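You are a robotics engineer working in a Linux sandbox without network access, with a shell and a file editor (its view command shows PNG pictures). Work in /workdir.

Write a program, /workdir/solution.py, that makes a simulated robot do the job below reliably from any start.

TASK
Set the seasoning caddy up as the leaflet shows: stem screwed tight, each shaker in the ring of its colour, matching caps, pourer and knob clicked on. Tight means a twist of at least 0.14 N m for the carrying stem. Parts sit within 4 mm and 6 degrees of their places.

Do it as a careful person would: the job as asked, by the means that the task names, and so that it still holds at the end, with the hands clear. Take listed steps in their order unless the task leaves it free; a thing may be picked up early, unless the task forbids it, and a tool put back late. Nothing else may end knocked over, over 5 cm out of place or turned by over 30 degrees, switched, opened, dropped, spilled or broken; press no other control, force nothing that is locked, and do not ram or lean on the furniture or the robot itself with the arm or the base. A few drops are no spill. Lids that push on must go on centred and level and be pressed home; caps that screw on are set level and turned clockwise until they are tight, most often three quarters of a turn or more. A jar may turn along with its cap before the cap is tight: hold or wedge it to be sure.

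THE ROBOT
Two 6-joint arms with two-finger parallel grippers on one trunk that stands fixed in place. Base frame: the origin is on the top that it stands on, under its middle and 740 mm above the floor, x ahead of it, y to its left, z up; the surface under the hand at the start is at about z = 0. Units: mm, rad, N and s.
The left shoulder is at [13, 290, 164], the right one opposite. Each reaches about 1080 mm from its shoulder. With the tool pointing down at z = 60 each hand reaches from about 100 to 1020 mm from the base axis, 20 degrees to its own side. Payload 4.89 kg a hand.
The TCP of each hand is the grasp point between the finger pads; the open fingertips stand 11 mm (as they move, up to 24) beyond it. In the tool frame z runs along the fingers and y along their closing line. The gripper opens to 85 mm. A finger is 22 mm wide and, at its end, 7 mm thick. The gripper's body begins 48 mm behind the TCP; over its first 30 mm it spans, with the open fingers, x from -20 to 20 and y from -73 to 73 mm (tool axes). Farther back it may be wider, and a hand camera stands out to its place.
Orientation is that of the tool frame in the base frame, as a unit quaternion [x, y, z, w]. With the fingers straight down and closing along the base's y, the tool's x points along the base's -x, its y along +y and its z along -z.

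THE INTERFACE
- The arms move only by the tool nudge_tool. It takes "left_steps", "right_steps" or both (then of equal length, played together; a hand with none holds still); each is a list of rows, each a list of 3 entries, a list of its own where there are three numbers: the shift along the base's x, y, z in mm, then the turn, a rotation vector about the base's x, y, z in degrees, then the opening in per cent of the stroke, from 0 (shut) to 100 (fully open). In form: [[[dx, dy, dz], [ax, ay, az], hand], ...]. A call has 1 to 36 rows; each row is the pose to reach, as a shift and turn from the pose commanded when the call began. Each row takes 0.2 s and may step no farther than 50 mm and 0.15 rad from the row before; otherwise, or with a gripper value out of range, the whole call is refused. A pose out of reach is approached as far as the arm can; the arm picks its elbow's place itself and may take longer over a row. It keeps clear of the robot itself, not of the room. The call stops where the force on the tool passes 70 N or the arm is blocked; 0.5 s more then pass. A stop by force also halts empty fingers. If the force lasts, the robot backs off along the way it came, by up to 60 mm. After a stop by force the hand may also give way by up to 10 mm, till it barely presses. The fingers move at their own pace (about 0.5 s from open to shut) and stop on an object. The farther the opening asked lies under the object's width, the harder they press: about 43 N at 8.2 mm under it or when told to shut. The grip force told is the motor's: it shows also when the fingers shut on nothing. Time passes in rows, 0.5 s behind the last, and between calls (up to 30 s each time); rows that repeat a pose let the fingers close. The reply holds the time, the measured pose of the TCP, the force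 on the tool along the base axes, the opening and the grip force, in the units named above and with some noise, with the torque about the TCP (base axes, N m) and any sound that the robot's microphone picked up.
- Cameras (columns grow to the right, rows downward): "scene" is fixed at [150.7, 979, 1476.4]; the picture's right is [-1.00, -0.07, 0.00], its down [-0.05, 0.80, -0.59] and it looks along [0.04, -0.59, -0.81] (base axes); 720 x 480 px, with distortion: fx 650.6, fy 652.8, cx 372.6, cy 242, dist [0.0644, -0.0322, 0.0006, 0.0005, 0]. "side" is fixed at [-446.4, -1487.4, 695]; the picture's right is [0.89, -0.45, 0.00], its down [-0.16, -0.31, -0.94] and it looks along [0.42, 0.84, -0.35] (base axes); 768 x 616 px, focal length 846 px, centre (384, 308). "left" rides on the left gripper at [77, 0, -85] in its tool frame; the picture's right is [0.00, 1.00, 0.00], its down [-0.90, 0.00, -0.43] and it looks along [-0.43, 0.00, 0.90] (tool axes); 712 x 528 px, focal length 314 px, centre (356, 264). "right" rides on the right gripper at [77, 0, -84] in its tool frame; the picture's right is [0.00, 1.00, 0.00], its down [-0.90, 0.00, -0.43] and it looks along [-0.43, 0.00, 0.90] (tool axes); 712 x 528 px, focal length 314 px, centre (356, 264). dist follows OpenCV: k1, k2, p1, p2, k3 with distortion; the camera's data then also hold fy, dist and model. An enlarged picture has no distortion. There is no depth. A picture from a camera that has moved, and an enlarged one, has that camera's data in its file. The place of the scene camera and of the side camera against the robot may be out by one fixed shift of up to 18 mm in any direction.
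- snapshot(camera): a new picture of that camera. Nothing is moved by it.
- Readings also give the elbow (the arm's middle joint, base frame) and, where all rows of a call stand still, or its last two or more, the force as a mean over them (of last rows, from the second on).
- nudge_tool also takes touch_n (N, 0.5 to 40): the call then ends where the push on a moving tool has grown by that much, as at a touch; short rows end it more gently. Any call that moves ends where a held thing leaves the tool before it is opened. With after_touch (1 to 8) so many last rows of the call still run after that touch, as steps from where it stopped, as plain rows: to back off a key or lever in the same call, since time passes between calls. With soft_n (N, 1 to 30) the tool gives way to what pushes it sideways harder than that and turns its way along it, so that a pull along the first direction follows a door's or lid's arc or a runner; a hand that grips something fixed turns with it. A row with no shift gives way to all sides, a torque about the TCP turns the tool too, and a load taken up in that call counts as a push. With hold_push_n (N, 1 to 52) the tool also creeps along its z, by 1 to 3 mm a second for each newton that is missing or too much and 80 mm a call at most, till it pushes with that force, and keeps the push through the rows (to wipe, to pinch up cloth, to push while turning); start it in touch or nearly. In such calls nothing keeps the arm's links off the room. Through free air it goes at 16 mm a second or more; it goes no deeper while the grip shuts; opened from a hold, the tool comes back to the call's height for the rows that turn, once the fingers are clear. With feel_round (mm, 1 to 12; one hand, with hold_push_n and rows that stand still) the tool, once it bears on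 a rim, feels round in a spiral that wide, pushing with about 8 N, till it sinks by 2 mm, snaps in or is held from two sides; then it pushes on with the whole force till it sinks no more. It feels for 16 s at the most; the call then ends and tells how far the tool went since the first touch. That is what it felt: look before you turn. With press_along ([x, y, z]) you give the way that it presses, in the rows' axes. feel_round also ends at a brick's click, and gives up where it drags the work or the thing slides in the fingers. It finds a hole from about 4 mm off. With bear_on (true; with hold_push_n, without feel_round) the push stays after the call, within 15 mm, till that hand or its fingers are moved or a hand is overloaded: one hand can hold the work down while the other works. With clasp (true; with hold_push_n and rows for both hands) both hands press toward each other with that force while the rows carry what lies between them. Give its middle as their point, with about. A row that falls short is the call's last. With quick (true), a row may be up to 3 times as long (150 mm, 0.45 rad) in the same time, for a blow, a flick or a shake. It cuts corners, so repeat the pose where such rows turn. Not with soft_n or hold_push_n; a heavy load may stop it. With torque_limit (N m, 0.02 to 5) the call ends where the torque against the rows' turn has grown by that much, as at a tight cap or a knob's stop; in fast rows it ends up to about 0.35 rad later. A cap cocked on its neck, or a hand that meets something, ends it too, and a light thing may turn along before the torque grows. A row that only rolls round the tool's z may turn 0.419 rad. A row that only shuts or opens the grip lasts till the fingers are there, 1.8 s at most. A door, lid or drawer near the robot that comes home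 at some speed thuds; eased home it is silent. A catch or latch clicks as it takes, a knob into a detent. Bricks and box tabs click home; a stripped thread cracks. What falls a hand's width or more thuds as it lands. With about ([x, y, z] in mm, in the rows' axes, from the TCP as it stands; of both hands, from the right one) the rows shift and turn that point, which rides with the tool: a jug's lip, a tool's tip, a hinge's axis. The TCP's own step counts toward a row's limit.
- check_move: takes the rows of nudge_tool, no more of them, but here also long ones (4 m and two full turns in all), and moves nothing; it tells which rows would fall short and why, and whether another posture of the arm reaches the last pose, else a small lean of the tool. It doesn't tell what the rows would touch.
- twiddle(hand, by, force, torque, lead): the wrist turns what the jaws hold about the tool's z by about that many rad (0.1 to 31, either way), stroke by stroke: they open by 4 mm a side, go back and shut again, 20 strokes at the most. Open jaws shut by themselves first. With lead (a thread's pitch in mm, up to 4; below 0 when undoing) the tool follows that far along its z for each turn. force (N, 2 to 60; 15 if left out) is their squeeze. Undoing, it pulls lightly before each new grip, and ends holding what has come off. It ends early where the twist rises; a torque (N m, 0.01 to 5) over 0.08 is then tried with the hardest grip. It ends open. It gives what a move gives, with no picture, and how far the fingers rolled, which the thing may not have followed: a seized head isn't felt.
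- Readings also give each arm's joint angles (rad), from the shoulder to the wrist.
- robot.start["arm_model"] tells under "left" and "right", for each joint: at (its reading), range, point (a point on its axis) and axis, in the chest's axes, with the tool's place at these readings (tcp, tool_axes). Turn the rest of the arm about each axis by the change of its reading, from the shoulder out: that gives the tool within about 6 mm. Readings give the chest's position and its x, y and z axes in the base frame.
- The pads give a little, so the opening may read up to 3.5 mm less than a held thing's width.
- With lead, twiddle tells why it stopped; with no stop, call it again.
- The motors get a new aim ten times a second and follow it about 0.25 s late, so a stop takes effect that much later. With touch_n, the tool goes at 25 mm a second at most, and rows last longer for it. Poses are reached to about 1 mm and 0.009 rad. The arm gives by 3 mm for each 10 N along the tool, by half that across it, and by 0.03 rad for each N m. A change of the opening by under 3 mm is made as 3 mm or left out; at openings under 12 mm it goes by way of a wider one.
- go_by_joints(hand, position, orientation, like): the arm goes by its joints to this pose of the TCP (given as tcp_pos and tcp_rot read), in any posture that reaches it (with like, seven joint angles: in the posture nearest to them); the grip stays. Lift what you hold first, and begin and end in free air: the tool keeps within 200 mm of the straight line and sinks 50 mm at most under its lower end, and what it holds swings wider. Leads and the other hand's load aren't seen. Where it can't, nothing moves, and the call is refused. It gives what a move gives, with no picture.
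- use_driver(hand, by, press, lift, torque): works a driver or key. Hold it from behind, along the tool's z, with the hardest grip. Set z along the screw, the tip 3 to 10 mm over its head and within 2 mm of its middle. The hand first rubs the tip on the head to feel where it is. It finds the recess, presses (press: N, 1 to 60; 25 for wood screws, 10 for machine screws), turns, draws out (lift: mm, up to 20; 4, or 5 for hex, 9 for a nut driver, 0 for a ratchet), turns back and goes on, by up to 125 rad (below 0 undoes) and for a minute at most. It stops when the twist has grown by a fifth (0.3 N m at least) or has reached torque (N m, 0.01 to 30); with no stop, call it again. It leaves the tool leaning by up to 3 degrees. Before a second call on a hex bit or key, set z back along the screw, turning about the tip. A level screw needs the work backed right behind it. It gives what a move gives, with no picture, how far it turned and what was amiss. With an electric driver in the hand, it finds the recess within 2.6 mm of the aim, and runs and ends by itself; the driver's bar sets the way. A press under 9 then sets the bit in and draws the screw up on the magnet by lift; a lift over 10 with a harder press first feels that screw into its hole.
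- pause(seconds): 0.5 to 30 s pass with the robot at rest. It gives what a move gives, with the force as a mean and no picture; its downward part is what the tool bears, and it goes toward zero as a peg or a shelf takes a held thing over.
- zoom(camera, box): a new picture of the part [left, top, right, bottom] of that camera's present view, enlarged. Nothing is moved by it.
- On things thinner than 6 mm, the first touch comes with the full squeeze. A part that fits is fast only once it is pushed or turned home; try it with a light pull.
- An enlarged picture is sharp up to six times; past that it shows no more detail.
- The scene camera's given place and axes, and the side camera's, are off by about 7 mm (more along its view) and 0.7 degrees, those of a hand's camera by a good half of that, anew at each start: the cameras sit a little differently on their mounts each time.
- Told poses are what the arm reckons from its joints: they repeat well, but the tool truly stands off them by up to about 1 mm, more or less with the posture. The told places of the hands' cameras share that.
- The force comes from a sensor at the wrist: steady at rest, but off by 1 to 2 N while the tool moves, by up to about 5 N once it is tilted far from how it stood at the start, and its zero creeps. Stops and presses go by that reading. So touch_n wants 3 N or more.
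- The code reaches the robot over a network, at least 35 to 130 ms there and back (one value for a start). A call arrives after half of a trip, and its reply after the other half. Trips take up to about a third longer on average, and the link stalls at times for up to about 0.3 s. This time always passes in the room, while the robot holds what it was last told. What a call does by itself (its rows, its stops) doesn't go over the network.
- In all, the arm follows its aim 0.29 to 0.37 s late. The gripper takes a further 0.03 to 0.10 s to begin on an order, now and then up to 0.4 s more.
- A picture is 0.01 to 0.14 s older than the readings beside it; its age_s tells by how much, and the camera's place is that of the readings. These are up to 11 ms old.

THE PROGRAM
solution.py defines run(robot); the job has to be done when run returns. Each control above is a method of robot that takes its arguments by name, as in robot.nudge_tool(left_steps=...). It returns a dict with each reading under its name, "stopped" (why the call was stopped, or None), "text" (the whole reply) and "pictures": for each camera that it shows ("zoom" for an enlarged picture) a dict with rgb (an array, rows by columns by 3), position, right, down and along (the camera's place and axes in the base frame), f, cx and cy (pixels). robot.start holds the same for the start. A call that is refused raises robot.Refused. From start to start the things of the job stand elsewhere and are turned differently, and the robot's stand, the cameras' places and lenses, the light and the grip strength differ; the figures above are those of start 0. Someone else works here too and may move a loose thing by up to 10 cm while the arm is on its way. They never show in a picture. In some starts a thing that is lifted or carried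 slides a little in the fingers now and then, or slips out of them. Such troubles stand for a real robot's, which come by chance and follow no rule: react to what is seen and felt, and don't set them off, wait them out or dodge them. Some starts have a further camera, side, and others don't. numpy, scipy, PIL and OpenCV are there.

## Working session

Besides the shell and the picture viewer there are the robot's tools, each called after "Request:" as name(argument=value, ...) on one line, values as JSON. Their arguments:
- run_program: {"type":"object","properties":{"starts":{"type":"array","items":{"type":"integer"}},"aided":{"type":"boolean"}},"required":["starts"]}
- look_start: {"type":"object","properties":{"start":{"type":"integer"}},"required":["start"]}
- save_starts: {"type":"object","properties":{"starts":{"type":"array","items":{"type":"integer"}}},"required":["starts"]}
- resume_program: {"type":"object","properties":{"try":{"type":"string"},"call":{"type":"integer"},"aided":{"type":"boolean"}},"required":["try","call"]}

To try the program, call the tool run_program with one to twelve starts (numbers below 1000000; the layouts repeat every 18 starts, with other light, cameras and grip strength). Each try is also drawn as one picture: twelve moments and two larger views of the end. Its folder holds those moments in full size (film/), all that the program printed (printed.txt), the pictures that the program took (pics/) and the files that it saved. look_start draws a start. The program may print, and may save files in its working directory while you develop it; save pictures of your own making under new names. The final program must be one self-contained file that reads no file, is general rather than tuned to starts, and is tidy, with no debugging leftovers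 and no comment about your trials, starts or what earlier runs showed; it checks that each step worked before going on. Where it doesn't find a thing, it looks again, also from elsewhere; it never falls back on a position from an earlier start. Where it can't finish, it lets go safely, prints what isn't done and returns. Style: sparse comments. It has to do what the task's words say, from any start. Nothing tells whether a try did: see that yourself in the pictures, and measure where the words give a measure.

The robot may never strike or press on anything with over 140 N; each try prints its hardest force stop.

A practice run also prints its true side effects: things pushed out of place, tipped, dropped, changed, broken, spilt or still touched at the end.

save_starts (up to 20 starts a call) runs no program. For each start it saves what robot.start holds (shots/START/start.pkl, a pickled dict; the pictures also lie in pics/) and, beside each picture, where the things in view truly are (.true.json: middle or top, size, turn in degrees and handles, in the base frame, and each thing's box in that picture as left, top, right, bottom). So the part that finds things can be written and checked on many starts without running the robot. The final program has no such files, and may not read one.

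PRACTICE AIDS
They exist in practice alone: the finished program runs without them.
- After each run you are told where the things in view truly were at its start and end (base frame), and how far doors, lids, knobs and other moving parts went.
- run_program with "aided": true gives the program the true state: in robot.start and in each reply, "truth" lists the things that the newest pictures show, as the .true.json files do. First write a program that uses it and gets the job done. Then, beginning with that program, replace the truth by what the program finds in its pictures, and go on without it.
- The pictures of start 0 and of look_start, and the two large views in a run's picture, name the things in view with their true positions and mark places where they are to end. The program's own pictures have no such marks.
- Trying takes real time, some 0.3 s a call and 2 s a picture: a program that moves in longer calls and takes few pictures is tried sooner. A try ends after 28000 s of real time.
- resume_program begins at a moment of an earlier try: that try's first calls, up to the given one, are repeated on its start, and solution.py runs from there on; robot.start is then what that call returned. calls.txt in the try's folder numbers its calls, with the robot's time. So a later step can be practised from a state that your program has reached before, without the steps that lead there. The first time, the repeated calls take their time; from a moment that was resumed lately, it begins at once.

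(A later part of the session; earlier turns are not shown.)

```bash
cd /workdir; cat > tmp/truth.py <<'E'
import json,glob
def truth(s):
    T={}
    for f in sorted(glob.glob(f'/workdir/shots/{s}/pics/*.true.json')):
        for t in json.load(open(f))['things']:
            T[t['name']]=t
    return T
if __name__=='__main__':
  TT=[truth(s) for s in range(18)]
  names=sorted({n for T in TT for n in T})
  for n in names:
    print('==',n)
    out=[]
    for s,T in enumerate(TT):
        if n in T:
            t=T[n]
            if 'yaw' in t: out.append(f"{s}:{','.join(str(int(x)) for x in t['centre'])} y{int(t['yaw'])}"+(f" t{t['tilt']}" if t['tilt'] else ''))
            else: out.append(f"{s}:{t}")
    print(' | '.join(out))
E
python3 tmp/truth.py
```

```text
== black cap
0:482,-316,14 y-138 t16 | 1:110,-259,8 y-163 | 2:450,-290,16 y121 | 3:266,-185,16 y-4 | 4:65,-199,8 y40 | 5:130,-255,8 y76 | 6:198,-265,8 y100 | 7:121,-250,8 y23 | 8:272,-256,16 y-90 | 9:491,-237,12 y-156 t12 | 10:85,-242,8 y45 | 11:430,-106,8 y110 | 12:448,-441,16 y-68 | 13:250,-242,16 y-41 | 14:541,-302,8 y177 | 15:413,-214,8 y67 | 16:143,-266,8 y-70 | 17:250,-263,16 y-176
== blue cap
0:347,-408,16 y76 | 1:340,-382,16 y94 | 2:352,-267,16 y-18 | 3:364,-271,16 y22 | 4:367,-302,16 y1 | 5:320,-306,16 y-65 | 6:367,-271,16 y29 | 7:266,-344,16 y-3 | 8:358,-284,16 y103 | 9:371,-308,16 y78 | 10:333,-370,16 y-90 | 11:283,-320,16 y-90 | 12:366,-391,16 y8 | 13:303,-354,16 y-144 | 14:358,-340,16 y116 | 15:366,-359,16 y-94 | 16:395,-381,16 y-11 | 17:316,-270,16 y-87
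== caddy block
0:339,-89,22 y-33 | 1:282,-93,22 y-98 | 2:278,6,22 y-148 | 3:326,73,22 y-91 | 4:266,11,22 y-77 | 5:266,-24,22 y-89 | 6:299,-27,22 y-13 | 7:241,-50,22 y-89 | 8:280,13,22 y-42 | 9:262,-7,22 y-39 | 10:280,-71,22 y174 | 11:240,-24,22 y-79 | 12:297,-92,22 y-98 | 13:312,-12,22 y-91 | 14:278,-14,22 y19 | 15:269,-81,22 y-96 | 16:302,-67,22 y-89 | 17:318,5,22 y-92
== caddy leaflet
0:628,-83,133 y-89 | 1:647,-45,133 y-88 | 2:611,-16,133 y-95 | 3:633,30,133 y-89 | 4:638,25,133 y-88 | 5:591,-64,133 y-87 | 6:641,-18,133 y-88 | 7:590,-83,133 y-94 | 8:632,64,133 y-90 | 9:646,2,133 y-86 | 10:653,-44,133 y-87 | 11:589,8,133 y-95 | 12:621,-53,133 y-84 | 13:609,-73,133 y-89 | 14:636,-1,133 y-97 | 15:624,-39,133 y-93 | 16:619,-121,133 y-90 | 17:636,53,133 y-96
== cap board
1:353,-400,13 y-90 | 3:374,-245,13 y-89 | 5:316,-327,13 y-86 | 6:382,-287,13 y-86 | 10:353,-400,13 y-90 | 13:312,-349,13 y-90 | 16:353,-400,13 y-90
== carrying stem
0:423,-320,70 y-90 | 1:423,-320,70 y-90 | 2:423,-220,70 y-90 | 3:443,-164,70 y-89 | 4:423,-220,70 y-90 | 5:380,-242,70 y-86 | 6:446,-202,70 y-86 | 7:373,-270,70 y-90 | 8:423,-220,70 y-90 | 9:423,-220,70 y-90 | 10:423,-320,70 y-90 | 11:373,-270,70 y-90 | 12:423,-320,70 y-90 | 13:382,-269,70 y-90 | 14:423,-270,70 y-90 | 15:423,-320,70 y-90 | 16:423,-320,70 y-90 | 17:404,-215,70 y-87
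== garlic shaker
0:325,266,45 y120 | 1:293,224,45 y-6 | 2:326,317,45 y-97 | 3:328,394,45 y-93 | 4:318,325,45 y-90 | 5:261,283,45 y-86 | 6:284,330,45 y-85 | 7:224,300,45 y30 | 8:318,325,45 y-90 | 9:318,316,45 y-96 | 10:318,225,45 y-90 | 11:268,275,45 y-90 | 12:331,217,45 y-88 | 13:278,284,45 y-29 | 14:333,282,45 y-87 | 15:355,244,45 y-148 | 16:318,235,45 y-85 | 17:324,329,45 y-88
== measuring scoop
0:186,286,21 y177 t7 | 1:227,367,20 y-52 t5 | 2:361,429,24 y-16 | 3:204,426,20 y-32 t5 | 4:391,509,16 y14 | 5:373,357,24 y90 | 6:187,360,24 y102 | 7:319,452,16 y-10 | 8:183,355,21 y-142 t8 | 9:364,416,21 y94 t7 | 10:348,443,16 y24 | 11:172,366,21 y93 t7 | 12:252,411,16 y-25 | 13:424,271,24 y-107 | 14:301,395,20 y-92 t5 | 15:351,346,20 y-43 t5 | 16:341,434,16 y-24 | 17:212,361,24 y-81
== oil cruet
0:250,357,63 y169 | 1:423,172,63 y32 | 2:522,233,24 y87 t91 | 3:355,509,63 y180 | 4:439,248,63 y154 | 5:423,39,55 y-28 | 6:390,351,63 y-73 | 7:353,280,63 y-90 | 8:485,280,55 y-69 | 9:589,285,55 y89 | 10:431,288,63 y92 | 11:390,86,55 y7 | 12:125,269,23 y-94 t92 | 13:458,48,55 y-103 | 14:533,111,24 y-176 t91 | 15:509,158,42 y56 t68 | 16:400,176,63 y-108 | 17:402,270,63 y45
== oil pourer
0:305,-495,19 y93 t90 | 1:249,-311,19 y-55 t90 | 2:198,-225,11 y-102 t90 | 3:518,-239,11 y-14 t90 | 4:288,-392,18 y56 t90 | 5:443,-170,10 y50 t90 | 6:463,-334,19 y35 t90 | 7:423,-200,11 y161 t90 | 8:496,-250,10 y0 t90 | 9:479,-110,11 y-9 t90 | 10:379,-313,19 y51 t90 | 11:243,-229,19 y15 t90 | 12:442,-192,11 y-116 t90 | 13:433,-287,19 y154 t90 | 14:303,-418,19 y56 t90 | 15:298,-343,19 y-30 t90 | 16:176,-505,10 y29 t90 | 17:296,-403,19 y51 t90
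== paprika shaker
0:315,160,45 y-96 | 1:316,139,45 y-89 | 2:321,237,45 y-97 | 3:329,314,45 y-93 | 4:348,238,45 y-71 | 5:47,188,37 y171 | 6:295,250,45 y-85 | 7:227,186,45 y59 | 8:353,247,45 y-7 | 9:314,236,45 y-96 | 10:293,147,45 y-169 | 11:229,197,45 y-135 | 12:338,137,45 y-88 | 13:323,195,45 y-90 | 14:143,192,37 y-39 | 15:318,139,45 y-88 | 16:330,156,45 y-85 | 17:331,249,45 y-88
== pepper shaker
0:410,146,45 y-123 | 1:333,395,37 y-72 | 2:431,329,45 y108 | 3:470,262,37 y-2 | 4:250,512,22 y1 t90 | 5:85,305,22 y92 t90 | 6:453,143,37 y-101 | 7:456,188,22 y-95 t89 | 8:378,521,37 y-152 | 9:481,90,37 y115 | 10:131,297,22 y-89 t90 | 11:288,443,37 y138 | 12:331,335,45 y-92 | 13:368,471,37 y-174 | 14:421,393,45 y-166 | 15:441,38,37 y149 | 16:220,299,45 y108 | 17:418,420,45 y-29
== red cap
0:263,-396,16 y-54 | 1:274,-441,16 y8 | 2:204,-289,8 y145 | 3:245,-255,14 y-69 t16 | 4:224,-316,14 y-116 t16 | 5:219,-405,16 y-8 | 6:299,-314,16 y-86 | 7:187,-336,16 y8 | 8:204,-314,8 y26 | 9:234,-316,16 y-171 | 10:235,-462,16 y-86 | 11:189,-381,16 y154 | 12:204,-418,8 y-6 | 13:208,-332,16 y76 | 14:229,-378,15 y48 t20 | 15:243,-454,16 y26 | 16:191,-403,8 y-35 | 17:286,-346,16 y171
== salt shaker
0:104,137,37 y-82 | 1:133,142,22 y92 t90 | 2:242,252,45 y-97 | 3:132,308,22 y90 t90 | 4:217,265,45 y47 | 5:191,203,45 y-86 | 6:180,240,45 y0 | 7:81,185,37 y22 | 8:141,238,22 y-84 t90 | 9:204,250,45 y43 | 10:69,138,37 y-119 | 11:86,211,22 y99 t89 | 12:152,91,22 y96 t90 | 13:243,200,45 y-90 | 14:323,209,45 y128 | 15:239,153,45 y79 | 16:213,155,45 y-9 | 17:250,239,45 y-50
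== shaker board
0:323,240,4 y-96 | 11:273,275,4 y-90 | 14:338,283,4 y-87 | 15:315,219,4 y-88
== teal t-shirt
2:{'name': 'teal t-shirt', 'centre': [613.0, 508.0, 11.0], 'corners': [[471.0, 670.0, 10.0], [475.0, 351.0, 26.0], [750.0, 349.0, 7.0], [754.0, 672.0, 12.0]], 'top_z': 33.0, 'own_corners': [[567.0, 665.0, 9.0], [659.0, 665.0, 10.0], [713.0, 563.0, 10.0], [512.0, 563.0, 10.0]], 'lies_open': 0.28, 'neck': [613.0, 691.0, 2.0], 'box': [240, 164, 419, 245]} | 4:{'name': 'teal t-shirt', 'centre': [613.0, 508.0, 11.0], 'corners': [[471.0, 670.0, 10.0], [475.0, 351.0, 26.0], [750.0, 349.0, 7.0], [754.0, 672.0, 12.0]], 'top_z': 33.0, 'own_corners': [[567.0, 665.0, 9.0], [659.0, 665.0, 10.0], [713.0, 563.0, 10.0], [512.0, 563.0, 10.0]], 'lies_open': 0.28, 'neck': [613.0, 691.0, 2.0], 'box': [0, 442, 298, 616]} | 7:{'name': 'teal t-shirt', 'centre': [563.0, 458.0, 11.0], 'corners': [[421.0, 620.0, 10.0], [425.0, 301.0, 26.0], [700.0, 299.0, 7.0], [704.0, 622.0, 12.0]], 'top_z': 33.0, 'own_corners': [[517.0, 615.0, 9.0], [609.0, 615.0, 10.0], [663.0, 513.0, 10.0], [462.0, 513.0, 10.0]], 'lies_open': 0.28, 'neck': [563.0, 641.0, 2.0], 'box': [204, 241, 369, 308]} | 8:{'name': 'teal t-shirt', 'centre': [613.0, 508.0, 11.0], 'corners': [[471.0, 670.0, 10.0], [475.0, 351.0, 26.0], [750.0, 349.0, 7.0], [754.0, 672.0, 12.0]], 'top_z': 33.0, 'own_corners': [[567.0, 665.0, 9.0], [659.0, 665.0, 10.0], [713.0, 563.0, 10.0], [512.0, 563.0, 10.0]], 'lies_open': 0.28, 'neck': [613.0, 691.0, 2.0], 'box': [88, 76, 280, 210]} | 9:{'name': 'teal t-shirt', 'centre': [613.0, 508.0, 11.0], 'corners': [[471.0, 670.0, 10.0], [475.0, 351.0, 26.0], [750.0, 349.0, 7.0], [754.0, 672.0, 12.0]], 'top_z': 33.0, 'own_corners': [[567.0, 665.0, 9.0], [659.0, 665.0, 10.0], [713.0, 563.0, 10.0], [512.0, 563.0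, 10.0]], 'lies_open': 0.28, 'neck': [613.0, 691.0, 2.0], 'box': [225, 202, 385, 272]} | 12:{'name': 'teal t-shirt', 'centre': [613.0, 408.0, 11.0], 'corners': [[471.0, 570.0, 10.0], [475.0, 251.0, 26.0], [750.0, 249.0, 7.0], [754.0, 572.0, 12.0]], 'top_z': 33.0, 'own_corners': [[567.0, 565.0, 9.0], [659.0, 565.0, 10.0], [713.0, 463.0, 10.0], [512.0, 463.0, 10.0]], 'lies_open': 0.28, 'neck': [613.0, 591.0, 2.0], 'box': [0, 437, 228, 616]} | 17:{'name': 'teal t-shirt', 'centre': [613.0, 508.0, 11.0], 'corners': [[471.0, 670.0, 10.0], [475.0, 351.0, 26.0], [750.0, 349.0, 7.0], [754.0, 672.0, 12.0]], 'top_z': 33.0, 'own_corners': [[567.0, 665.0, 9.0], [659.0, 665.0, 10.0], [713.0, 563.0, 10.0], [512.0, 563.0, 10.0]], 'lies_open': 0.28, 'neck': [613.0, 691.0, 2.0], 'box': [180, 113, 362, 255]}
== wooden knob
0:332,-308,25 y-25 | 1:429,-180,17 y-19 | 2:528,-316,17 y37 | 3:165,-106,17 y89 | 4:352,-202,25 y-117 | 5:414,-298,25 y-95 | 6:134,-180,17 y-136 | 7:436,-305,17 y-129 | 8:529,-407,17 y-90 | 9:177,-228,17 y112 | 10:548,-337,17 y-46 | 11:58,-241,17 y-170 | 12:251,-487,25 y125 | 13:459,-116,17 y-167 | 14:575,-377,17 y-131 | 15:544,-409,17 y-2 | 16:553,-415,17 y87 | 17:312,-190,25 y-104
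== yellow cap
0:174,-367,8 y173 | 1:551,-352,8 y148 | 2:315,-361,16 y-15 | 3:201,-379,8 y-32 | 4:473,-105,8 y-165 | 5:234,-277,16 y-17 | 6:291,-387,16 y-104 | 7:505,-436,8 y-33 | 8:136,-208,8 y122 | 9:634,-319,8 y46 | 10:359,-473,16 y-178 | 11:549,-337,8 y74 | 12:96,-255,8 y29 | 13:441,-410,14 y-28 t15 | 14:270,-266,16 y-105 | 15:225,-334,14 y48 t16 | 16:376,-486,16 y79 | 17:469,-384,14 y92 t18
```

```bash
cd /workdir; cat > solution.py <<'E'
import numpy as np, os, sys, time
from scipy.spatial.transform import Rotation as Rot

def run(robot):
    print(os.getcwd(), os.listdir('.'), sys.version, os.cpu_count())
    print([m for m in dir(robot) if not m.startswith('_')])
    st = robot.start
    print(st.get('truth'))
    def go(r, hand, p, R, w=100):
        p0 = np.array(r[hand+'_tcp_pos']); R0 = Rot.from_quat(r[hand+'_tcp_rot'])
        d = np.array(p)-p0; rv = (R*R0.inv()).as_rotvec()
        n = int(max(np.linalg.norm(d)/45, np.linalg.norm(rv)/0.14))+1
        rows = [[list(d*k/n), list(np.degrees(rv*k/n)), w] for k in range(1,n+1)]
        rows += [rows[-1]]*2
        t=time.time()
        r = robot.nudge_tool(**{hand+'_steps': rows})
        print(time.time()-t, r['text'], list(r['pictures']) if 'pictures' in r else None)
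        return r
    D = Rot.from_quat([0,1,0,0])
    r = st
    r = go(r,'left',[450,300,350],D)
    r = go(r,'right',[450,-330,350],D)
    # leaflet: tool leaning forward, with the camera looking at it
    R = Rot.from_euler('y',-30,degrees=True)*D
    r = go(r,'right',[440,-83,330],R)
    z = robot.snapshot(camera='right'); print(z['text'])
    for box in ([100,0,356,190],[356,0,612,190],[100,150,356,340],[356,150,612,340]):
        z = robot.zoom(camera='right', box=box)
        print(z['text'], {k:(v.shape if hasattr(v,'shape') and v.ndim>1 else v) for k,v in z['pictures']['zoom'].items()})
E
```

```text
(no output)
```

Request:
run_program(starts=[0], aided=true)

```text
start 0: the program ran to its end; ended at 7 s after 8 calls; force stops 0; side effects: none; picture: runs/002_start0/film.png
truly, at the start (base frame, mm): caddy block middle [339.0, -89.0, 22.0], turned -33.0 degrees; paprika shaker middle [315.0, 160.0, 45.0], turned -96.0 degrees; pepper shaker middle [410.0, 146.0, 45.0], turned -123.0 degrees; garlic shaker middle [325.0, 266.0, 45.0], turned 120.0 degrees; salt shaker middle [104.0, 137.0, 37.0], turned -82.0 degrees; oil cruet middle [250.0, 357.0, 63.0], turned 169.0 degrees; measuring scoop middle [186.0, 286.0, 21.0], turned 177.0 degrees; red cap middle [263.0, -396.0, 16.0], turned -54.0 degrees; black cap middle [482.0, -316.0, 14.0], turned -138.0 degrees; yellow cap middle [174.0, -367.0, 8.0], turned 173.0 degrees; blue cap middle [347.0, -408.0, 16.0], turned 76.0 degrees; oil pourer middle [305.0, -495.0, 19.0], turned 93.0 degrees; carrying stem middle [423.0, -320.0, 70.0], turned -90.0 degrees; wooden knob middle [332.0, -308.0, 25.0], turned -25.0 degrees; caddy leaflet middle [628.0, -83.0, 133.0], turned -89.0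 degrees; shaker board middle [323.0, 240.0, 4.0], turned -96.0 degrees
truly, at the end (base frame, mm): caddy block middle [339.0, -89.0, 22.0], turned -33.0 degrees; paprika shaker middle [315.0, 160.0, 45.0], turned -96.0 degrees; pepper shaker middle [410.0, 146.0, 45.0], turned -123.0 degrees; garlic shaker middle [325.0, 266.0, 45.0], turned 120.0 degrees; salt shaker middle [104.0, 137.0, 37.0], turned -82.0 degrees; oil cruet middle [250.0, 357.0, 63.0], turned 169.0 degrees; measuring scoop middle [186.0, 286.0, 21.0], turned 177.0 degrees; red cap middle [263.0, -396.0, 16.0], turned -54.0 degrees; black cap middle [482.0, -316.0, 14.0], turned -138.0 degrees; yellow cap middle [174.0, -367.0, 8.0], turned 173.0 degrees; blue cap middle [347.0, -408.0, 16.0], turned 76.0 degrees; oil pourer middle [305.0, -495.0, 19.0], turned 93.0 degrees; carrying stem middle [423.0, -320.0, 70.0], turned -90.0 degrees; wooden knob middle [332.0, -308.0, 25.0], turned -25.0 degrees; caddy leaflet middle [628.0, -83.0, 133.0], turned -89.0 degrees; shaker board middle [323.0, 240.0, 4.0], turned -96.0 degrees
30.2, 350.0]
right_tcp_rot: [-0.001, 1.0, 0.0, 0.0]
right_force: [0.2, -0.5, -0.3]
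right_mean force: [-0.58, -0.62, -0.4]
right_moment: [0.08, 0.04, -0.01]
right_width: 85.1
right_gripper_force: 0.0
right_joint angles: [-0.115, -0.274, 0.0, 1.796, 1.524, 1.571, -0.117]
right_elbow: [-52.8, -400.0, 572.9]
right joints allow a turn about the tool's z of: [3.142, -2.793]
chest position: [0.0, -0.0, 163.9]
chest axes: [[1.0, 0.0, 0.0], [0.0, 1.0, 0.0], [0.0, 0.0, 1.0]] []
6.428723096847534 time: 6.6
left_tcp_pos: [450.0, 299.8, 349.7]
left_tcp_rot: [0.0, 1.0, 0.0, 0.001]
left_force: [0.4, -0.1, 0.1]
left_mean force: [0.41, -0.27, 0.11]
left_moment: [0.04, 0.03, -0.01]
left_width: 85.1
left_gripper_force: 0.0
left_joint angles: [-0.035, -0.253, 0.0, 1.782, 1.531, 1.571, -0.035]
left_elbow: [-45.9, 409.0, 575.9]
right_tcp_pos: [439.7, -82.8, 330.0]
right_tcp_rot: [0.002, 0.967, 0.001, 0.256]
right_force: [0.1, -0.9, 0.1]
right_mean force: [0.4, -0.05, 0.14]
right_moment: [0.12, -0.01, 0.04]
right_width: 85.1
right_gripper_force: 0.1
right_joint angles: [0.595, -0.162, 0.0, 1.955, 2.234, 1.852, 0.536]
right_elbow: [-0.9, -453.1, 582.9]
right joints allow a turn about the tool's z of: [2.443, -3.491]
chest position: [0.0, -0.0, 163.9]
chest axes: [[1.0, 0.0, 0.0], [0.0, 1.0, 0.0], [0.0, 0.0, 1.0]] []
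taken
2.78 times; it has an f, cx and cy of its own {'position': array([330.5, -84. , 364.9]), 'right': array([0.0041, 1.    , 0.0025]), 'down': array([ 0.5695, -0.0044,  0.8219]), 'along': array([ 0.8219, -0.002 , -0.5695]), 'f': 873.8, 'cx': 711.7, 'cy': 733.6, 'age_s': 0.096, 'rgb': (528, 712, 3)}
2.78 times; it has an f, cx and cy of its own {'position': array([330.5, -84. , 364.9]), 'right': array([0.0041, 1.    , 0.0026]), 'down': array([ 0.5695, -0.0045,  0.8219]), 'along': array([ 0.8219, -0.0019, -0.5695]), 'f': 873.8, 'cx': 0.3, 'cy': 733.6, 'age_s': 0.102, 'rgb': (528, 712, 3)}
2.78 times; it has an f, cx and cy of its own {'position': array([330.5, -84. , 365. ]), 'right': array([0.0041, 1.    , 0.0026]), 'down': array([ 0.5695, -0.0045,  0.822 ]), 'along': array([ 0.822 , -0.0019, -0.5695]), 'f': 873.8, 'cx': 711.7, 'cy': 316.8, 'age_s': 0.122, 'rgb': (528, 712, 3)}
2.78 times; it has an f, cx and cy of its own {'position': array([330.5, -84. , 365. ]), 'right': array([0.0042, 1.    , 0.0026]), 'down': array([ 0.5695, -0.0045,  0.822 ]), 'along': array([ 0.822 , -0.002 , -0.5695]), 'f': 873.8, 'cx': 0.3, 'cy': 316.8, 'age_s': 0.099, 'rgb': (528, 712, 3)}
```

```bash
cd /workdir; ls -R runs | head -60; head -c 1500 runs/002_start0/printed.txt; echo; cat runs/002_start0/calls.txt | cut -c1-300
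```

```text
runs:
002_start0

runs/002_start0:
calls.txt
film
film.png
pics
printed.txt
solution.py

runs/002_start0/film:
00_0s.png
01_0s.png
02_0s.png
03_7s.png
04_7s.png
05_7s.png
06_7s.png
07_7s.png
08_7s.png
09_7s.png
10_7s.png
11_7s.png

runs/002_start0/pics:
000_left.json
000_left.png
000_right.json
000_right.png
000_scene.json
000_scene.png
000_side.json
000_side.png
005_right.json
005_right.png
006_zoom.json
006_zoom.png
007_zoom.json
007_zoom.png
008_zoom.json
008_zoom.png
009_zoom.json
009_zoom.png
/workdir/runs/002_start0 ['.link', 'solution.py', 'printed.txt', 'pics'] 3.13.15 (main, Aug  5 2026, 12:25:43) [GCC 15.3.0] 2
['Refused', 'start']
[{'name': 'caddy block', 'centre': [339.0, -89.0, 22.0], 'size': [300.0, 150.0, 44.0], 'yaw': -33.0, 'tilt': 0, 'foot_top_z': [0.0, 44.0]}, {'name': 'paprika shaker', 'centre': [315.0, 160.0, 45.0], 'size': [44.0, 44.0, 74.0], 'yaw': -96.0, 'tilt': 0, 'foot_top_z': [8.0, 82.0]}, {'name': 'pepper shaker', 'centre': [410.0, 146.0, 45.0], 'size': [44.0, 44.0, 74.0], 'yaw': -123.0, 'tilt': 0, 'foot_top_z': [8.0, 82.0]}, {'name': 'garlic shaker', 'centre': [325.0, 266.0, 45.0], 'size': [44.0, 44.0, 74.0], 'yaw': 120.0, 'tilt': 0, 'foot_top_z': [8.0, 82.0]}, {'name': 'salt shaker', 'centre': [104.0, 137.0, 37.0], 'size': [44.0, 44.0, 74.0], 'yaw': -82.0, 'tilt': 0, 'foot_top_z': [0.0, 74.0]}, {'name': 'oil cruet', 'centre': [250.0, 357.0, 63.0], 'size': [50.0, 50.0, 110.0], 'yaw': 169.0, 'tilt': 0, 'foot_top_z': [8.0, 118.0]}, {'name': 'measuring scoop', 'centre': [186.0, 286.0, 21.0], 'size': [102.0, 32.0, 32.0], 'yaw': 177.0, 'tilt': 7, 'foot_top_z': [-1.0, 44.0]}, {'name': 'red cap', 'centre': [263.0, -396.0, 16.0], 'size': [44.0, 44.0, 16.0], 'yaw': -54.0, 'tilt': 0, 'foot_top_z': [8.0, 24.0]}, {'name': 'black cap', 'centre':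 [482.0, -316.0, 14.0], 'size': [44.0, 44.0, 16.0], 'yaw': -138.0, 'tilt': 16, 'foot_top_z': [-2.0, 30.0]}, {'name': 'yellow cap', 'centre': [174.0, -367.0, 8.0], 'size': [44.0, 44.0, 16.0], 'yaw': 173.0, 'tilt':
1 2.4 s nudge_tool
2 4.2 s nudge_tool
3 6.6 s nudge_tool
4 6.7 s snapshot
5 6.8 s zoom
6 7.0 s zoom
7 7.1 s zoom
8 7.2 s zoom
```

```bash
cd /workdir; python3 -c "
from PIL import Image
W=Image.new('RGB',(1424,1056))
for i,n in enumerate([6,7,8,9]): W.paste(Image.open(f'runs/002_start0/pics/00{n}_zoom.png'),((i%2)*712,(i//2)*528))
W.rotate(180).save('tmp/a.png')
"
```

```text
(no output)
```

View /workdir/tmp/a.png

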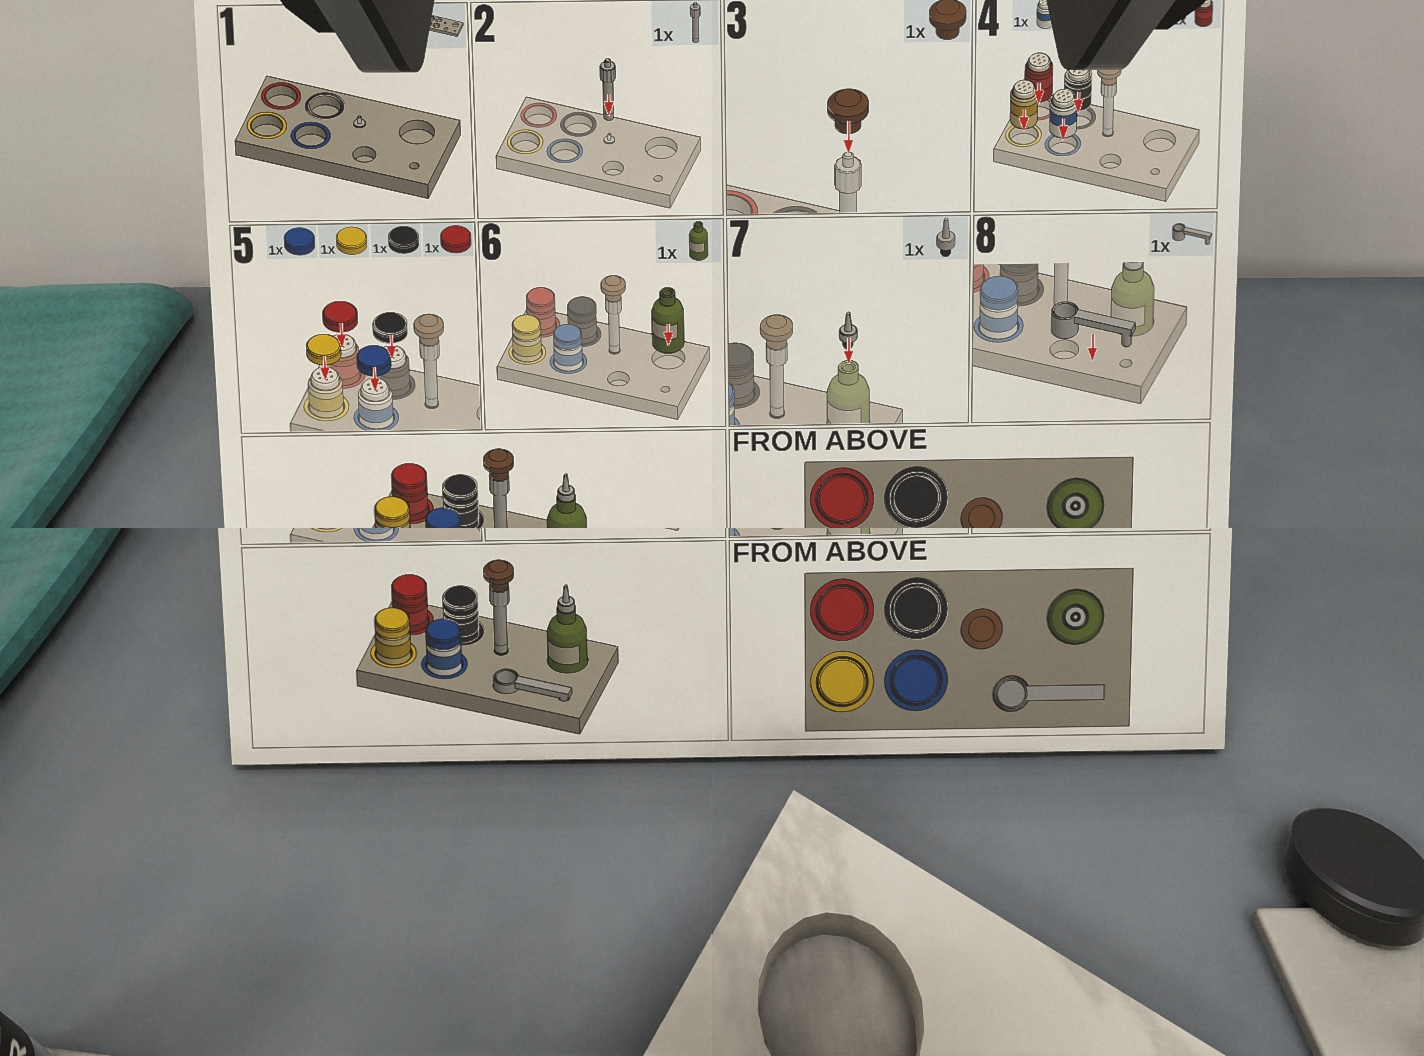

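View /workdir/runs/002_start0/film.png

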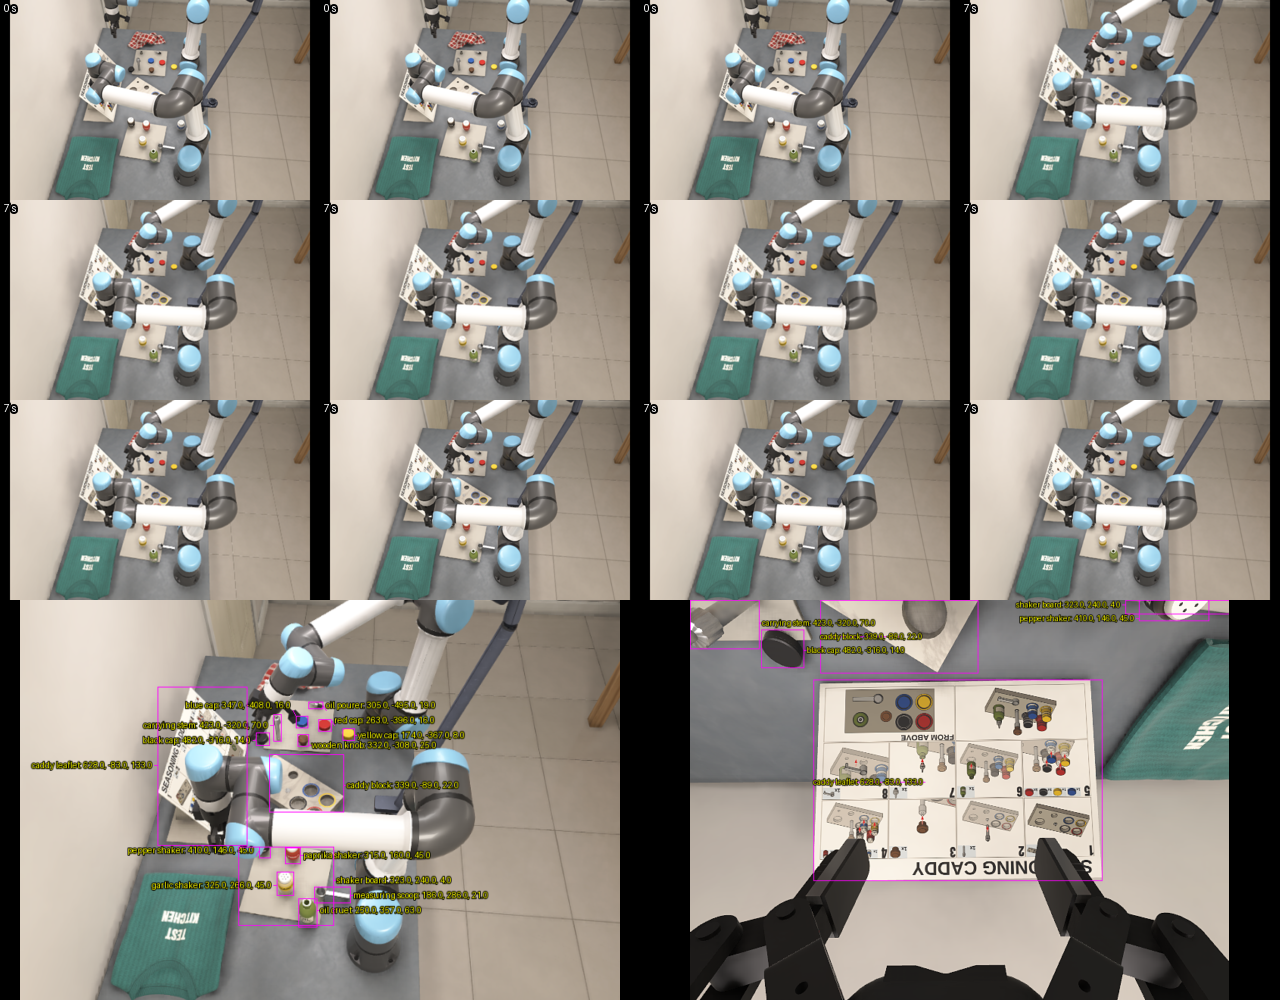

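```bash
cd /workdir; cat > devlib.py <<'E'
import numpy as np, time
from scipy.spatial.transform import Rotation as Rot
D = Rot.from_quat([0,1,0,0])
def proj(pic,P):
    P=np.asarray(P,float)-pic['position']
    z=P@pic['along']; x=P@pic['right']/z; y=P@pic['down']/z
    if 'dist' in pic:
        k1,k2,p1,p2,k3=pic['dist']; r2=x*x+y*y; s=1+k1*r2+k2*r2*r2+k3*r2**3
        x,y=x*s+2*p1*x*y+p2*(r2+2*x*x), y*s+p1*(r2+2*y*y)+2*p2*x*y
    return np.stack([pic['f']*x+pic['cx'],pic.get('fy',pic['f'])*y+pic['cy']],-1)
class Dev:
    def __init__(s,robot): s.robot=robot; s.r=robot.start
    def go(s,hand,p,R,w=100,**kw):
        r=s.r
        p0 = np.array(r[hand+'_tcp_pos']); R0 = Rot.from_quat(r[hand+'_tcp_rot'])
        d = np.array(p)-p0; rv = (R*R0.inv()).as_rotvec()
        n = int(max(np.linalg.norm(d)/45, np.linalg.norm(rv)/0.14))+1
        rows = [[list(d*k/n), list(np.degrees(rv*k/n)), w] for k in range(1,n+1)]
        rows += [rows[-1]]*2
        t=time.time(); t0=r['time']
        s.r = s.robot.nudge_tool(**{hand+'_steps': rows},**kw)
        print('go',hand,np.round(p),'real %.1f sim %.1f'%(time.time()-t,s.r['time']-t0), s.r['stopped'], s.r[hand+'_tcp_pos'], s.r[hand+'_joint angles'])
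        return s.r
    def zoom_at(s,cam,pic,P,mm):
        u=proj(pic,P); d=(np.array(P)-pic['position'])@pic['along']; h=mm*pic['f']/d/2
        H,W=pic['rgb'].shape[:2]
        box=[u[0]-h*W/H,u[1]-h,u[0]+h*W/H,u[1]+h]
        box=[int(np.clip(b,0,m)) for b,m in zip(box,(W,H,W,H))]
        t=time.time()
        try: z=s.robot.zoom(camera=cam,box=box)
        except s.robot.Refused as e: print('refused',e); return
        print('zoom',cam,P,box,'real %.1f'%(time.time()-t))
        return z['pictures']['zoom']
    def snap(s,cam):
        t=time.time()
        z=s.robot.snapshot(camera=cam); print('snap real %.1f'%(time.time()-t), [k for k in z if k!='pictures']); return z['pictures'][cam]
E
cat > solution.py <<'E'
import sys; sys.path.insert(0,'/workdir')
from devlib import *
from tmp.truth import truth
import os
def run(robot):
    print('begin',time.time())
    d=Dev(robot); s=int(os.getcwd().split('start')[-1]); T=truth(s)
    d.go('left',[450,420,350],D); d.go('right',[450,-420,350],D)
    side=robot.start['pictures']['side']
    for n in ['carrying stem','wooden knob','oil pourer','blue cap','oil cruet','measuring scoop','garlic shaker','salt shaker','caddy block']:
        d.zoom_at('side',side,T[n]['centre'],max(T[n]['size'])*1.2+30)
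    print('end',time.time())
E
```

```text
(no output)
```

Request:
run_program(starts=[0,4,12,8])

```text
start 0: the program ran to its end; ended at 6 s after 11 calls; force stops 0; side effects: none; picture: runs/003_start0/film.png
truly, at the start (base frame, mm): caddy block middle [339.0, -89.0, 22.0], turned -33.0 degrees; paprika shaker middle [315.0, 160.0, 45.0], turned -96.0 degrees; pepper shaker middle [410.0, 146.0, 45.0], turned -123.0 degrees; garlic shaker middle [325.0, 266.0, 45.0], turned 120.0 degrees; salt shaker middle [104.0, 137.0, 37.0], turned -82.0 degrees; oil cruet middle [250.0, 357.0, 63.0], turned 169.0 degrees; measuring scoop middle [186.0, 286.0, 21.0], turned 177.0 degrees; red cap middle [263.0, -396.0, 16.0], turned -54.0 degrees; black cap middle [482.0, -316.0, 14.0], turned -138.0 degrees; yellow cap middle [174.0, -367.0, 8.0], turned 173.0 degrees; blue cap middle [347.0, -408.0, 16.0], turned 76.0 degrees; oil pourer middle [305.0, -495.0, 19.0], turned 93.0 degrees; carrying stem middle [423.0, -320.0, 70.0], turned -90.0 degrees; wooden knob middle [332.0, -308.0, 25.0], turned -25.0 degrees; caddy leaflet middle [628.0, -83.0, 133.0], turned -89.0 degrees; shaker board middle [323.0, 240.0, 4.0], turned -96.0 degrees
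truly, at the end (base frame, mm): caddy block middle [339.0, -89.0, 22.0], turned -33.0 degrees; pepper shaker middle [410.0, 146.0, 45.0], turned -123.0 degrees; garlic shaker middle [325.0, 266.0, 45.0], turned 120.0 degrees; salt shaker middle [104.0, 137.0, 37.0], turned -82.0 degrees; oil cruet middle [250.0, 357.0, 63.0], turned 169.0 degrees; measuring scoop middle [186.0, 286.0, 21.0], turned 177.0 degrees; red cap middle [263.0, -396.0, 16.0], turned -54.0 degrees; black cap middle [482.0, -316.0, 14.0], turned -138.0 degrees; yellow cap middle [174.0, -367.0, 8.0], turned 173.0 degrees; blue cap middle [347.0, -408.0, 16.0], turned 76.0 degrees; oil pourer middle [305.0, -495.0, 19.0], turned 93.0 degrees; carrying stem middle [423.0, -320.0, 70.0], turned -90.0 degrees; wooden knob middle [332.0, -308.0, 25.0], turned -25.0 degrees; cap board middle [353.0, -400.0, 13.0], turned -90.0 degrees; teal t-shirt middle [613.0, 408.0, 11.0], its own corners (two of the hem, then the upper outer ends) [[567.0, 565.0, 9.0], [659.0, 566.0, 10.0], [713.0, 463.0, 10.0], [512.0, 463.0, 10.0]], the middle of its top edge [612.0, 591.0, 2.0], 28% lying open; towel middle [404.0, -631.0, 21.0], its own corners [[264.0, -612.0, 1.0], [398.0, -694.0, 3.0], [503.0, -547.0, 1.0], [388.0, -687.0, 21.0]], 20% lying open
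begin 1798438883.0822968
go left [450 420 350] real 7.7 sim 2.8 None [449.9, 420.0, 349.7] [-0.351, -0.3, 0.0, 1.815, 1.515, 1.571, -0.351]
go right [ 450 -420  350] real 4.7 sim 1.9 None [449.8, -419.9, 349.9] [-0.351, -0.3, 0.0, 1.815, 1.515, 1.571, -0.353]
zoom side [423.0, -320.0, 70.0] [462, 306, 583, 403] real 1.8
zoom side [332.0, -308.0, 25.0] [451, 363, 502, 404] real 1.2
zoom side [305.0, -495.0, 19.0] [488, 405, 560, 463] real 1.2
zoom side [347.0, -408.0, 16.0] [485, 385, 544, 432] real 1.3
zoom side [250.0, 357.0, 63.0] [260, 237, 343, 303] real 1.9
zoom side [186.0, 286.0, 21.0] [247, 267, 328, 331] real 1.5
zoom side [325.0, 266.0, 45.0] [314, 258, 376, 308] real 1.3
zoom side [104.0, 137.0, 37.0] [241, 291, 310, 346] real 1.5
zoom side [339.0, -89.0, 22.0] [303, 248, 540, 438] real 1.3
end 1798438908.6012344

start 4: the program ran to its end; ended at 5 s after 11 calls; force stops 0; side effects: none; picture: runs/003_start4/film.png
truly, at the start (base frame, mm): caddy block middle [266.0, 11.0, 22.0], turned -77.0 degrees; paprika shaker middle [348.0, 238.0, 45.0], turned -71.0 degrees; pepper shaker middle [250.0, 512.0, 22.0], turned 1.0 degrees; garlic shaker middle [318.0, 325.0, 45.0], turned -90.0 degrees; salt shaker middle [217.0, 265.0, 45.0], turned 47.0 degrees; oil cruet middle [439.0, 248.0, 63.0], turned 154.0 degrees; measuring scoop middle [391.0, 509.0, 16.0], turned 14.0 degrees; red cap middle [224.0, -316.0, 14.0], turned -116.0 degrees; black cap middle [65.0, -199.0, 8.0], turned 40.0 degrees; yellow cap middle [473.0, -105.0, 8.0], turned -165.0 degrees; blue cap middle [367.0, -302.0, 16.0], turned 1.0 degrees; oil pourer middle [288.0, -392.0, 18.0], turned 56.0 degrees; carrying stem middle [423.0, -220.0, 70.0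], turned -90.0 degrees; wooden knob middle [352.0, -202.0, 25.0], turned -117.0 degrees; caddy leaflet middle [638.0, 25.0, 133.0], turned -88.0 degrees; teal t-shirt middle [613.0, 508.0, 11.0], its own corners (two of the hem, then the upper outer ends) [[567.0, 665.0, 9.0], [659.0, 665.0, 10.0], [713.0, 563.0, 10.0], [512.0, 563.0, 10.0]], the middle of its top edge [613.0, 691.0, 2.0], 28% lying open
truly, at the end (base frame, mm): caddy block middle [266.0, 11.0, 22.0], turned -77.0 degrees; paprika shaker middle [348.0, 238.0, 45.0], turned -71.0 degrees; pepper shaker middle [250.0, 512.0, 22.0], turned 1.0 degrees; garlic shaker middle [318.0, 325.0, 45.0], turned -90.0 degrees; salt shaker middle [217.0, 265.0, 45.0], turned 47.0 degrees; oil cruet middle [439.0, 248.0, 63.0], turned 154.0 degrees; measuring scoop middle [391.0, 509.0, 16.0], turned 14.0 degrees; red cap middle [224.0, -316.0, 14.0], turned -116.0 degrees; black cap middle [65.0, -199.0, 8.0], turned 40.0 degrees; yellow cap middle [473.0, -105.0, 8.0], turned -165.0 degrees; blue cap middle [367.0, -302.0, 16.0], turned 1.0 degrees; oil pourer middle [288.0, -392.0, 18.0], turned 56.0 degrees; carrying stem middle [423.0, -220.0, 70.0], turned -90.0 degrees; wooden knob middle [352.0, -202.0, 25.0], turned -117.0 degrees; towel middle [404.0, -531.0, 21.0], its own corners [[264.0, -512.0, 1.0], [397.0, -594.0, 3.0], [503.0, -447.0, 1.0], [388.0, -587.0, 21.0]], 20% lying open; cap board middle [353.0, -300.0, 13.0], turned -90.0 degrees
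begin 1798438880.8051462
go left [450 420 350] real 5.0 sim 1.9 None [450.0, 420.0, 349.9] [-0.351, -0.298, 0.0, 1.813, 1.513, 1.571, -0.349]
go right [ 450 -420  350] real 6.1 sim 2.7 None [449.4, -419.9, 349.5] [-0.351, -0.298, 0.0, 1.815, 1.513, 1.571, -0.351]
zoom side [423.0, -220.0, 70.0] [203, 213, 324, 310] real 1.4
zoom side [352.0, -202.0, 25.0] [279, 265, 330, 306] real 1.1
zoom side [288.0, -392.0, 18.0] [296, 234, 353, 279] real 1.2
zoom side [367.0, -302.0, 16.0] [265, 252, 317, 295] real 1.2
zoom side [439.0, 248.0, 63.0] [202, 311, 354, 433] real 1.2
zoom side [391.0, 509.0, 16.0] [258, 438, 434, 580] real 1.2
zoom side [318.0, 325.0, 45.0] [320, 356, 436, 448] real 1.6
zoom side [217.0, 265.0, 45.0] [388, 332, 496, 419] real 1.1
zoom side [266.0, 11.0, 22.0] [224, 207, 520, 444] real 1.3
end 1798438903.3255756

start 12: the program ran to its end; ended at 6 s after 11 calls; force stops 0; side effects: none; picture: runs/003_start12/film.png
truly, at the start (base frame, mm): caddy block middle [297.0, -92.0, 22.0], turned -98.0 degrees; paprika shaker middle [338.0, 137.0, 45.0], turned -88.0 degrees; pepper shaker middle [331.0, 335.0, 45.0], turned -92.0 degrees; garlic shaker middle [331.0, 217.0, 45.0], turned -88.0 degrees; salt shaker middle [152.0, 91.0, 22.0], turned 96.0 degrees; oil cruet middle [125.0, 269.0, 23.0], turned -94.0 degrees; measuring scoop middle [252.0, 411.0, 16.0], turned -25.0 degrees; red cap middle [204.0, -418.0, 8.0], turned -6.0 degrees; black cap middle [448.0, -441.0, 16.0], turned -68.0 degrees; yellow cap middle [96.0, -255.0, 8.0], turned 29.0 degrees; blue cap middle [366.0, -391.0, 16.0], turned 8.0 degrees; oil pourer middle [442.0, -192.0, 11.0], turned -116.0 degrees; carrying stem middle [423.0, -320.0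, 70.0], turned -90.0 degrees; wooden knob middle [251.0, -487.0, 25.0], turned 125.0 degrees; caddy leaflet middle [621.0, -53.0, 133.0], turned -84.0 degrees; teal t-shirt middle [613.0, 408.0, 11.0], its own corners (two of the hem, then the upper outer ends) [[567.0, 565.0, 9.0], [659.0, 565.0, 10.0], [713.0, 463.0, 10.0], [512.0, 463.0, 10.0]], the middle of its top edge [613.0, 591.0, 2.0], 28% lying open
truly, at the end (base frame, mm): caddy block middle [297.0, -92.0, 22.0], turned -98.0 degrees; paprika shaker middle [338.0, 137.0, 45.0], turned -88.0 degrees; pepper shaker middle [331.0, 335.0, 45.0], turned -92.0 degrees; garlic shaker middle [331.0, 217.0, 45.0], turned -88.0 degrees; salt shaker middle [152.0, 91.0, 22.0], turned 96.0 degrees; oil cruet middle [125.0, 269.0, 23.0], turned -94.0 degrees; measuring scoop middle [252.0, 411.0, 16.0], turned -25.0 degrees; red cap middle [204.0, -418.0, 8.0], turned -6.0 degrees; black cap middle [448.0, -441.0, 16.0], turned -68.0 degrees; yellow cap middle [96.0, -255.0, 8.0], turned 29.0 degrees; blue cap middle [366.0, -391.0, 16.0], turned 8.0 degrees; oil pourer middle [442.0, -192.0, 11.0], turned -116.0 degrees; carrying stem middle [423.0, -320.0, 70.0], turned -90.0 degrees; wooden knob middle [251.0, -487.0, 25.0], turned 125.0 degrees; cap board middle [353.0, -400.0, 13.0], turned -90.0 degrees; teal t-shirt middle [613.0, 408.0, 11.0], its own corners (two of the hem, then the upper outer ends) [[567.0, 565.0, 9.0], [659.0, 565.0, 10.0], [713.0, 463.0, 10.0], [512.0, 463.0, 10.0]], the middle of its top edge [613.0, 591.0, 2.0], 28% lying open
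begin 1798438883.8319974
go left [450 420 350] real 7.1 sim 2.9 None [449.4, 419.9, 349.6] [-0.351, -0.3, 0.0, 1.815, 1.515, 1.571, -0.351]
go right [ 450 -420  350] real 5.1 sim 2.2 None [449.9, -419.8, 349.5] [-0.349, -0.298, 0.0, 1.815, 1.515, 1.571, -0.349]
zoom side [423.0, -320.0, 70.0] [199, 211, 310, 300] real 2.2
zoom side [251.0, -487.0, 25.0] [309, 232, 349, 265] real 1.2
zoom side [442.0, -192.0, 11.0] [217, 281, 281, 333] real 1.1
zoom side [366.0, -391.0, 16.0] [259, 249, 307, 287] real 1.1
zoom side [125.0, 269.0, 23.0] [433, 347, 594, 476] real 1.5
zoom side [252.0, 411.0, 16.0] [359, 431, 548, 584] real 1.4
zoom side [331.0, 217.0, 45.0] [284, 347, 403, 442] real 1.6
zoom side [152.0, 91.0, 22.0] [399, 314, 496, 392] real 1.4
zoom side [297.0, -92.0, 22.0] [195, 203, 474, 427] real 1.2
end 1798438908.804787

start 8: the program ran to its end; ended at 5 s after 11 calls; force stops 0; side effects: none; picture: runs/003_start8/film.png
truly, at the start (base frame, mm): caddy block middle [280.0, 13.0, 22.0], turned -42.0 degrees; paprika shaker middle [353.0, 247.0, 45.0], turned -7.0 degrees; pepper shaker middle [378.0, 521.0, 37.0], turned -152.0 degrees; garlic shaker middle [318.0, 325.0, 45.0], turned -90.0 degrees; salt shaker middle [141.0, 238.0, 22.0], turned -84.0 degrees; oil cruet middle [485.0, 280.0, 55.0], turned -69.0 degrees; measuring scoop middle [183.0, 355.0, 21.0], turned -142.0 degrees; red cap middle [204.0, -314.0, 8.0], turned 26.0 degrees; black cap middle [272.0, -256.0, 16.0], turned -90.0 degrees; yellow cap middle [136.0, -208.0, 8.0], turned 122.0 degrees; blue cap middle [358.0, -284.0, 16.0], turned 103.0 degrees; oil pourer middle [496.0, -250.0, 10.0], turned 0.0 degrees; carrying stem middle [423.0, -220.0,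 70.0], turned -90.0 degrees; wooden knob middle [529.0, -407.0, 17.0], turned -90.0 degrees; teal t-shirt middle [613.0, 508.0, 11.0], its own corners (two of the hem, then the upper outer ends) [[567.0, 665.0, 9.0], [659.0, 665.0, 10.0], [713.0, 563.0, 10.0], [512.0, 563.0, 10.0]], the middle of its top edge [613.0, 691.0, 2.0], 28% lying open; caddy leaflet middle [632.0, 64.0, 133.0], turned -90.0 degrees
truly, at the end (base frame, mm): caddy block middle [280.0, 13.0, 22.0], turned -42.0 degrees; paprika shaker middle [353.0, 247.0, 45.0], turned -7.0 degrees; pepper shaker middle [378.0, 521.0, 37.0], turned -152.0 degrees; garlic shaker middle [318.0, 325.0, 45.0], turned -90.0 degrees; salt shaker middle [141.0, 238.0, 22.0], turned -84.0 degrees; oil cruet middle [485.0, 280.0, 55.0], turned -69.0 degrees; measuring scoop middle [183.0, 355.0, 21.0], turned -142.0 degrees; red cap middle [204.0, -314.0, 8.0], turned 26.0 degrees; black cap middle [272.0, -256.0, 16.0], turned -90.0 degrees; yellow cap middle [136.0, -208.0, 8.0], turned 122.0 degrees; blue cap middle [358.0, -284.0, 16.0], turned 103.0 degrees; oil pourer middle [496.0, -250.0, 10.0], turned 0.0 degrees; carrying stem middle [423.0, -220.0, 70.0], turned -90.0 degrees; wooden knob middle [529.0, -407.0, 17.0], turned -90.0 degrees; towel middle [404.0, -531.0, 21.0], its own corners [[264.0, -512.0, 1.0], [397.0, -594.0, 3.0], [503.0, -447.0, 1.0], [388.0, -587.0, 21.0]], 20% lying open; cap board middle [353.0, -300.0, 13.0], turned -90.0 degrees
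begin 1798438881.9129515
go left [450 420 350] real 5.2 sim 2.0 None [449.7, 419.1, 349.9] [-0.349, -0.3, 0.0, 1.815, 1.515, 1.571, -0.351]
go right [ 450 -420  350] real 6.0 sim 2.3 None [450.3, -420.1, 349.6] [-0.349, -0.298, 0.0, 1.813, 1.517, 1.571, -0.351]
zoom side [423.0, -220.0, 70.0] [479, 205, 600, 301] real 1.3
zoom side [529.0, -407.0, 17.0] [608, 210, 656, 249] real 1.2
zoom side [496.0, -250.0, 10.0] [520, 211, 580, 259] real 1.3
zoom side [358.0, -284.0, 16.0] [538, 279, 593, 323] real 1.3
zoom side [485.0, 280.0, 55.0] [231, 152, 334, 235] real 1.4
zoom side [183.0, 355.0, 21.0] [160, 298, 263, 381] real 1.6
zoom side [318.0, 325.0, 45.0] [202, 238, 281, 302] real 1.8
zoom side [141.0, 238.0, 22.0] [228, 337, 310, 404] real 1.3
zoom side [280.0, 13.0, 22.0] [273, 211, 534, 421] real 1.4
end 1798438905.6005747
```

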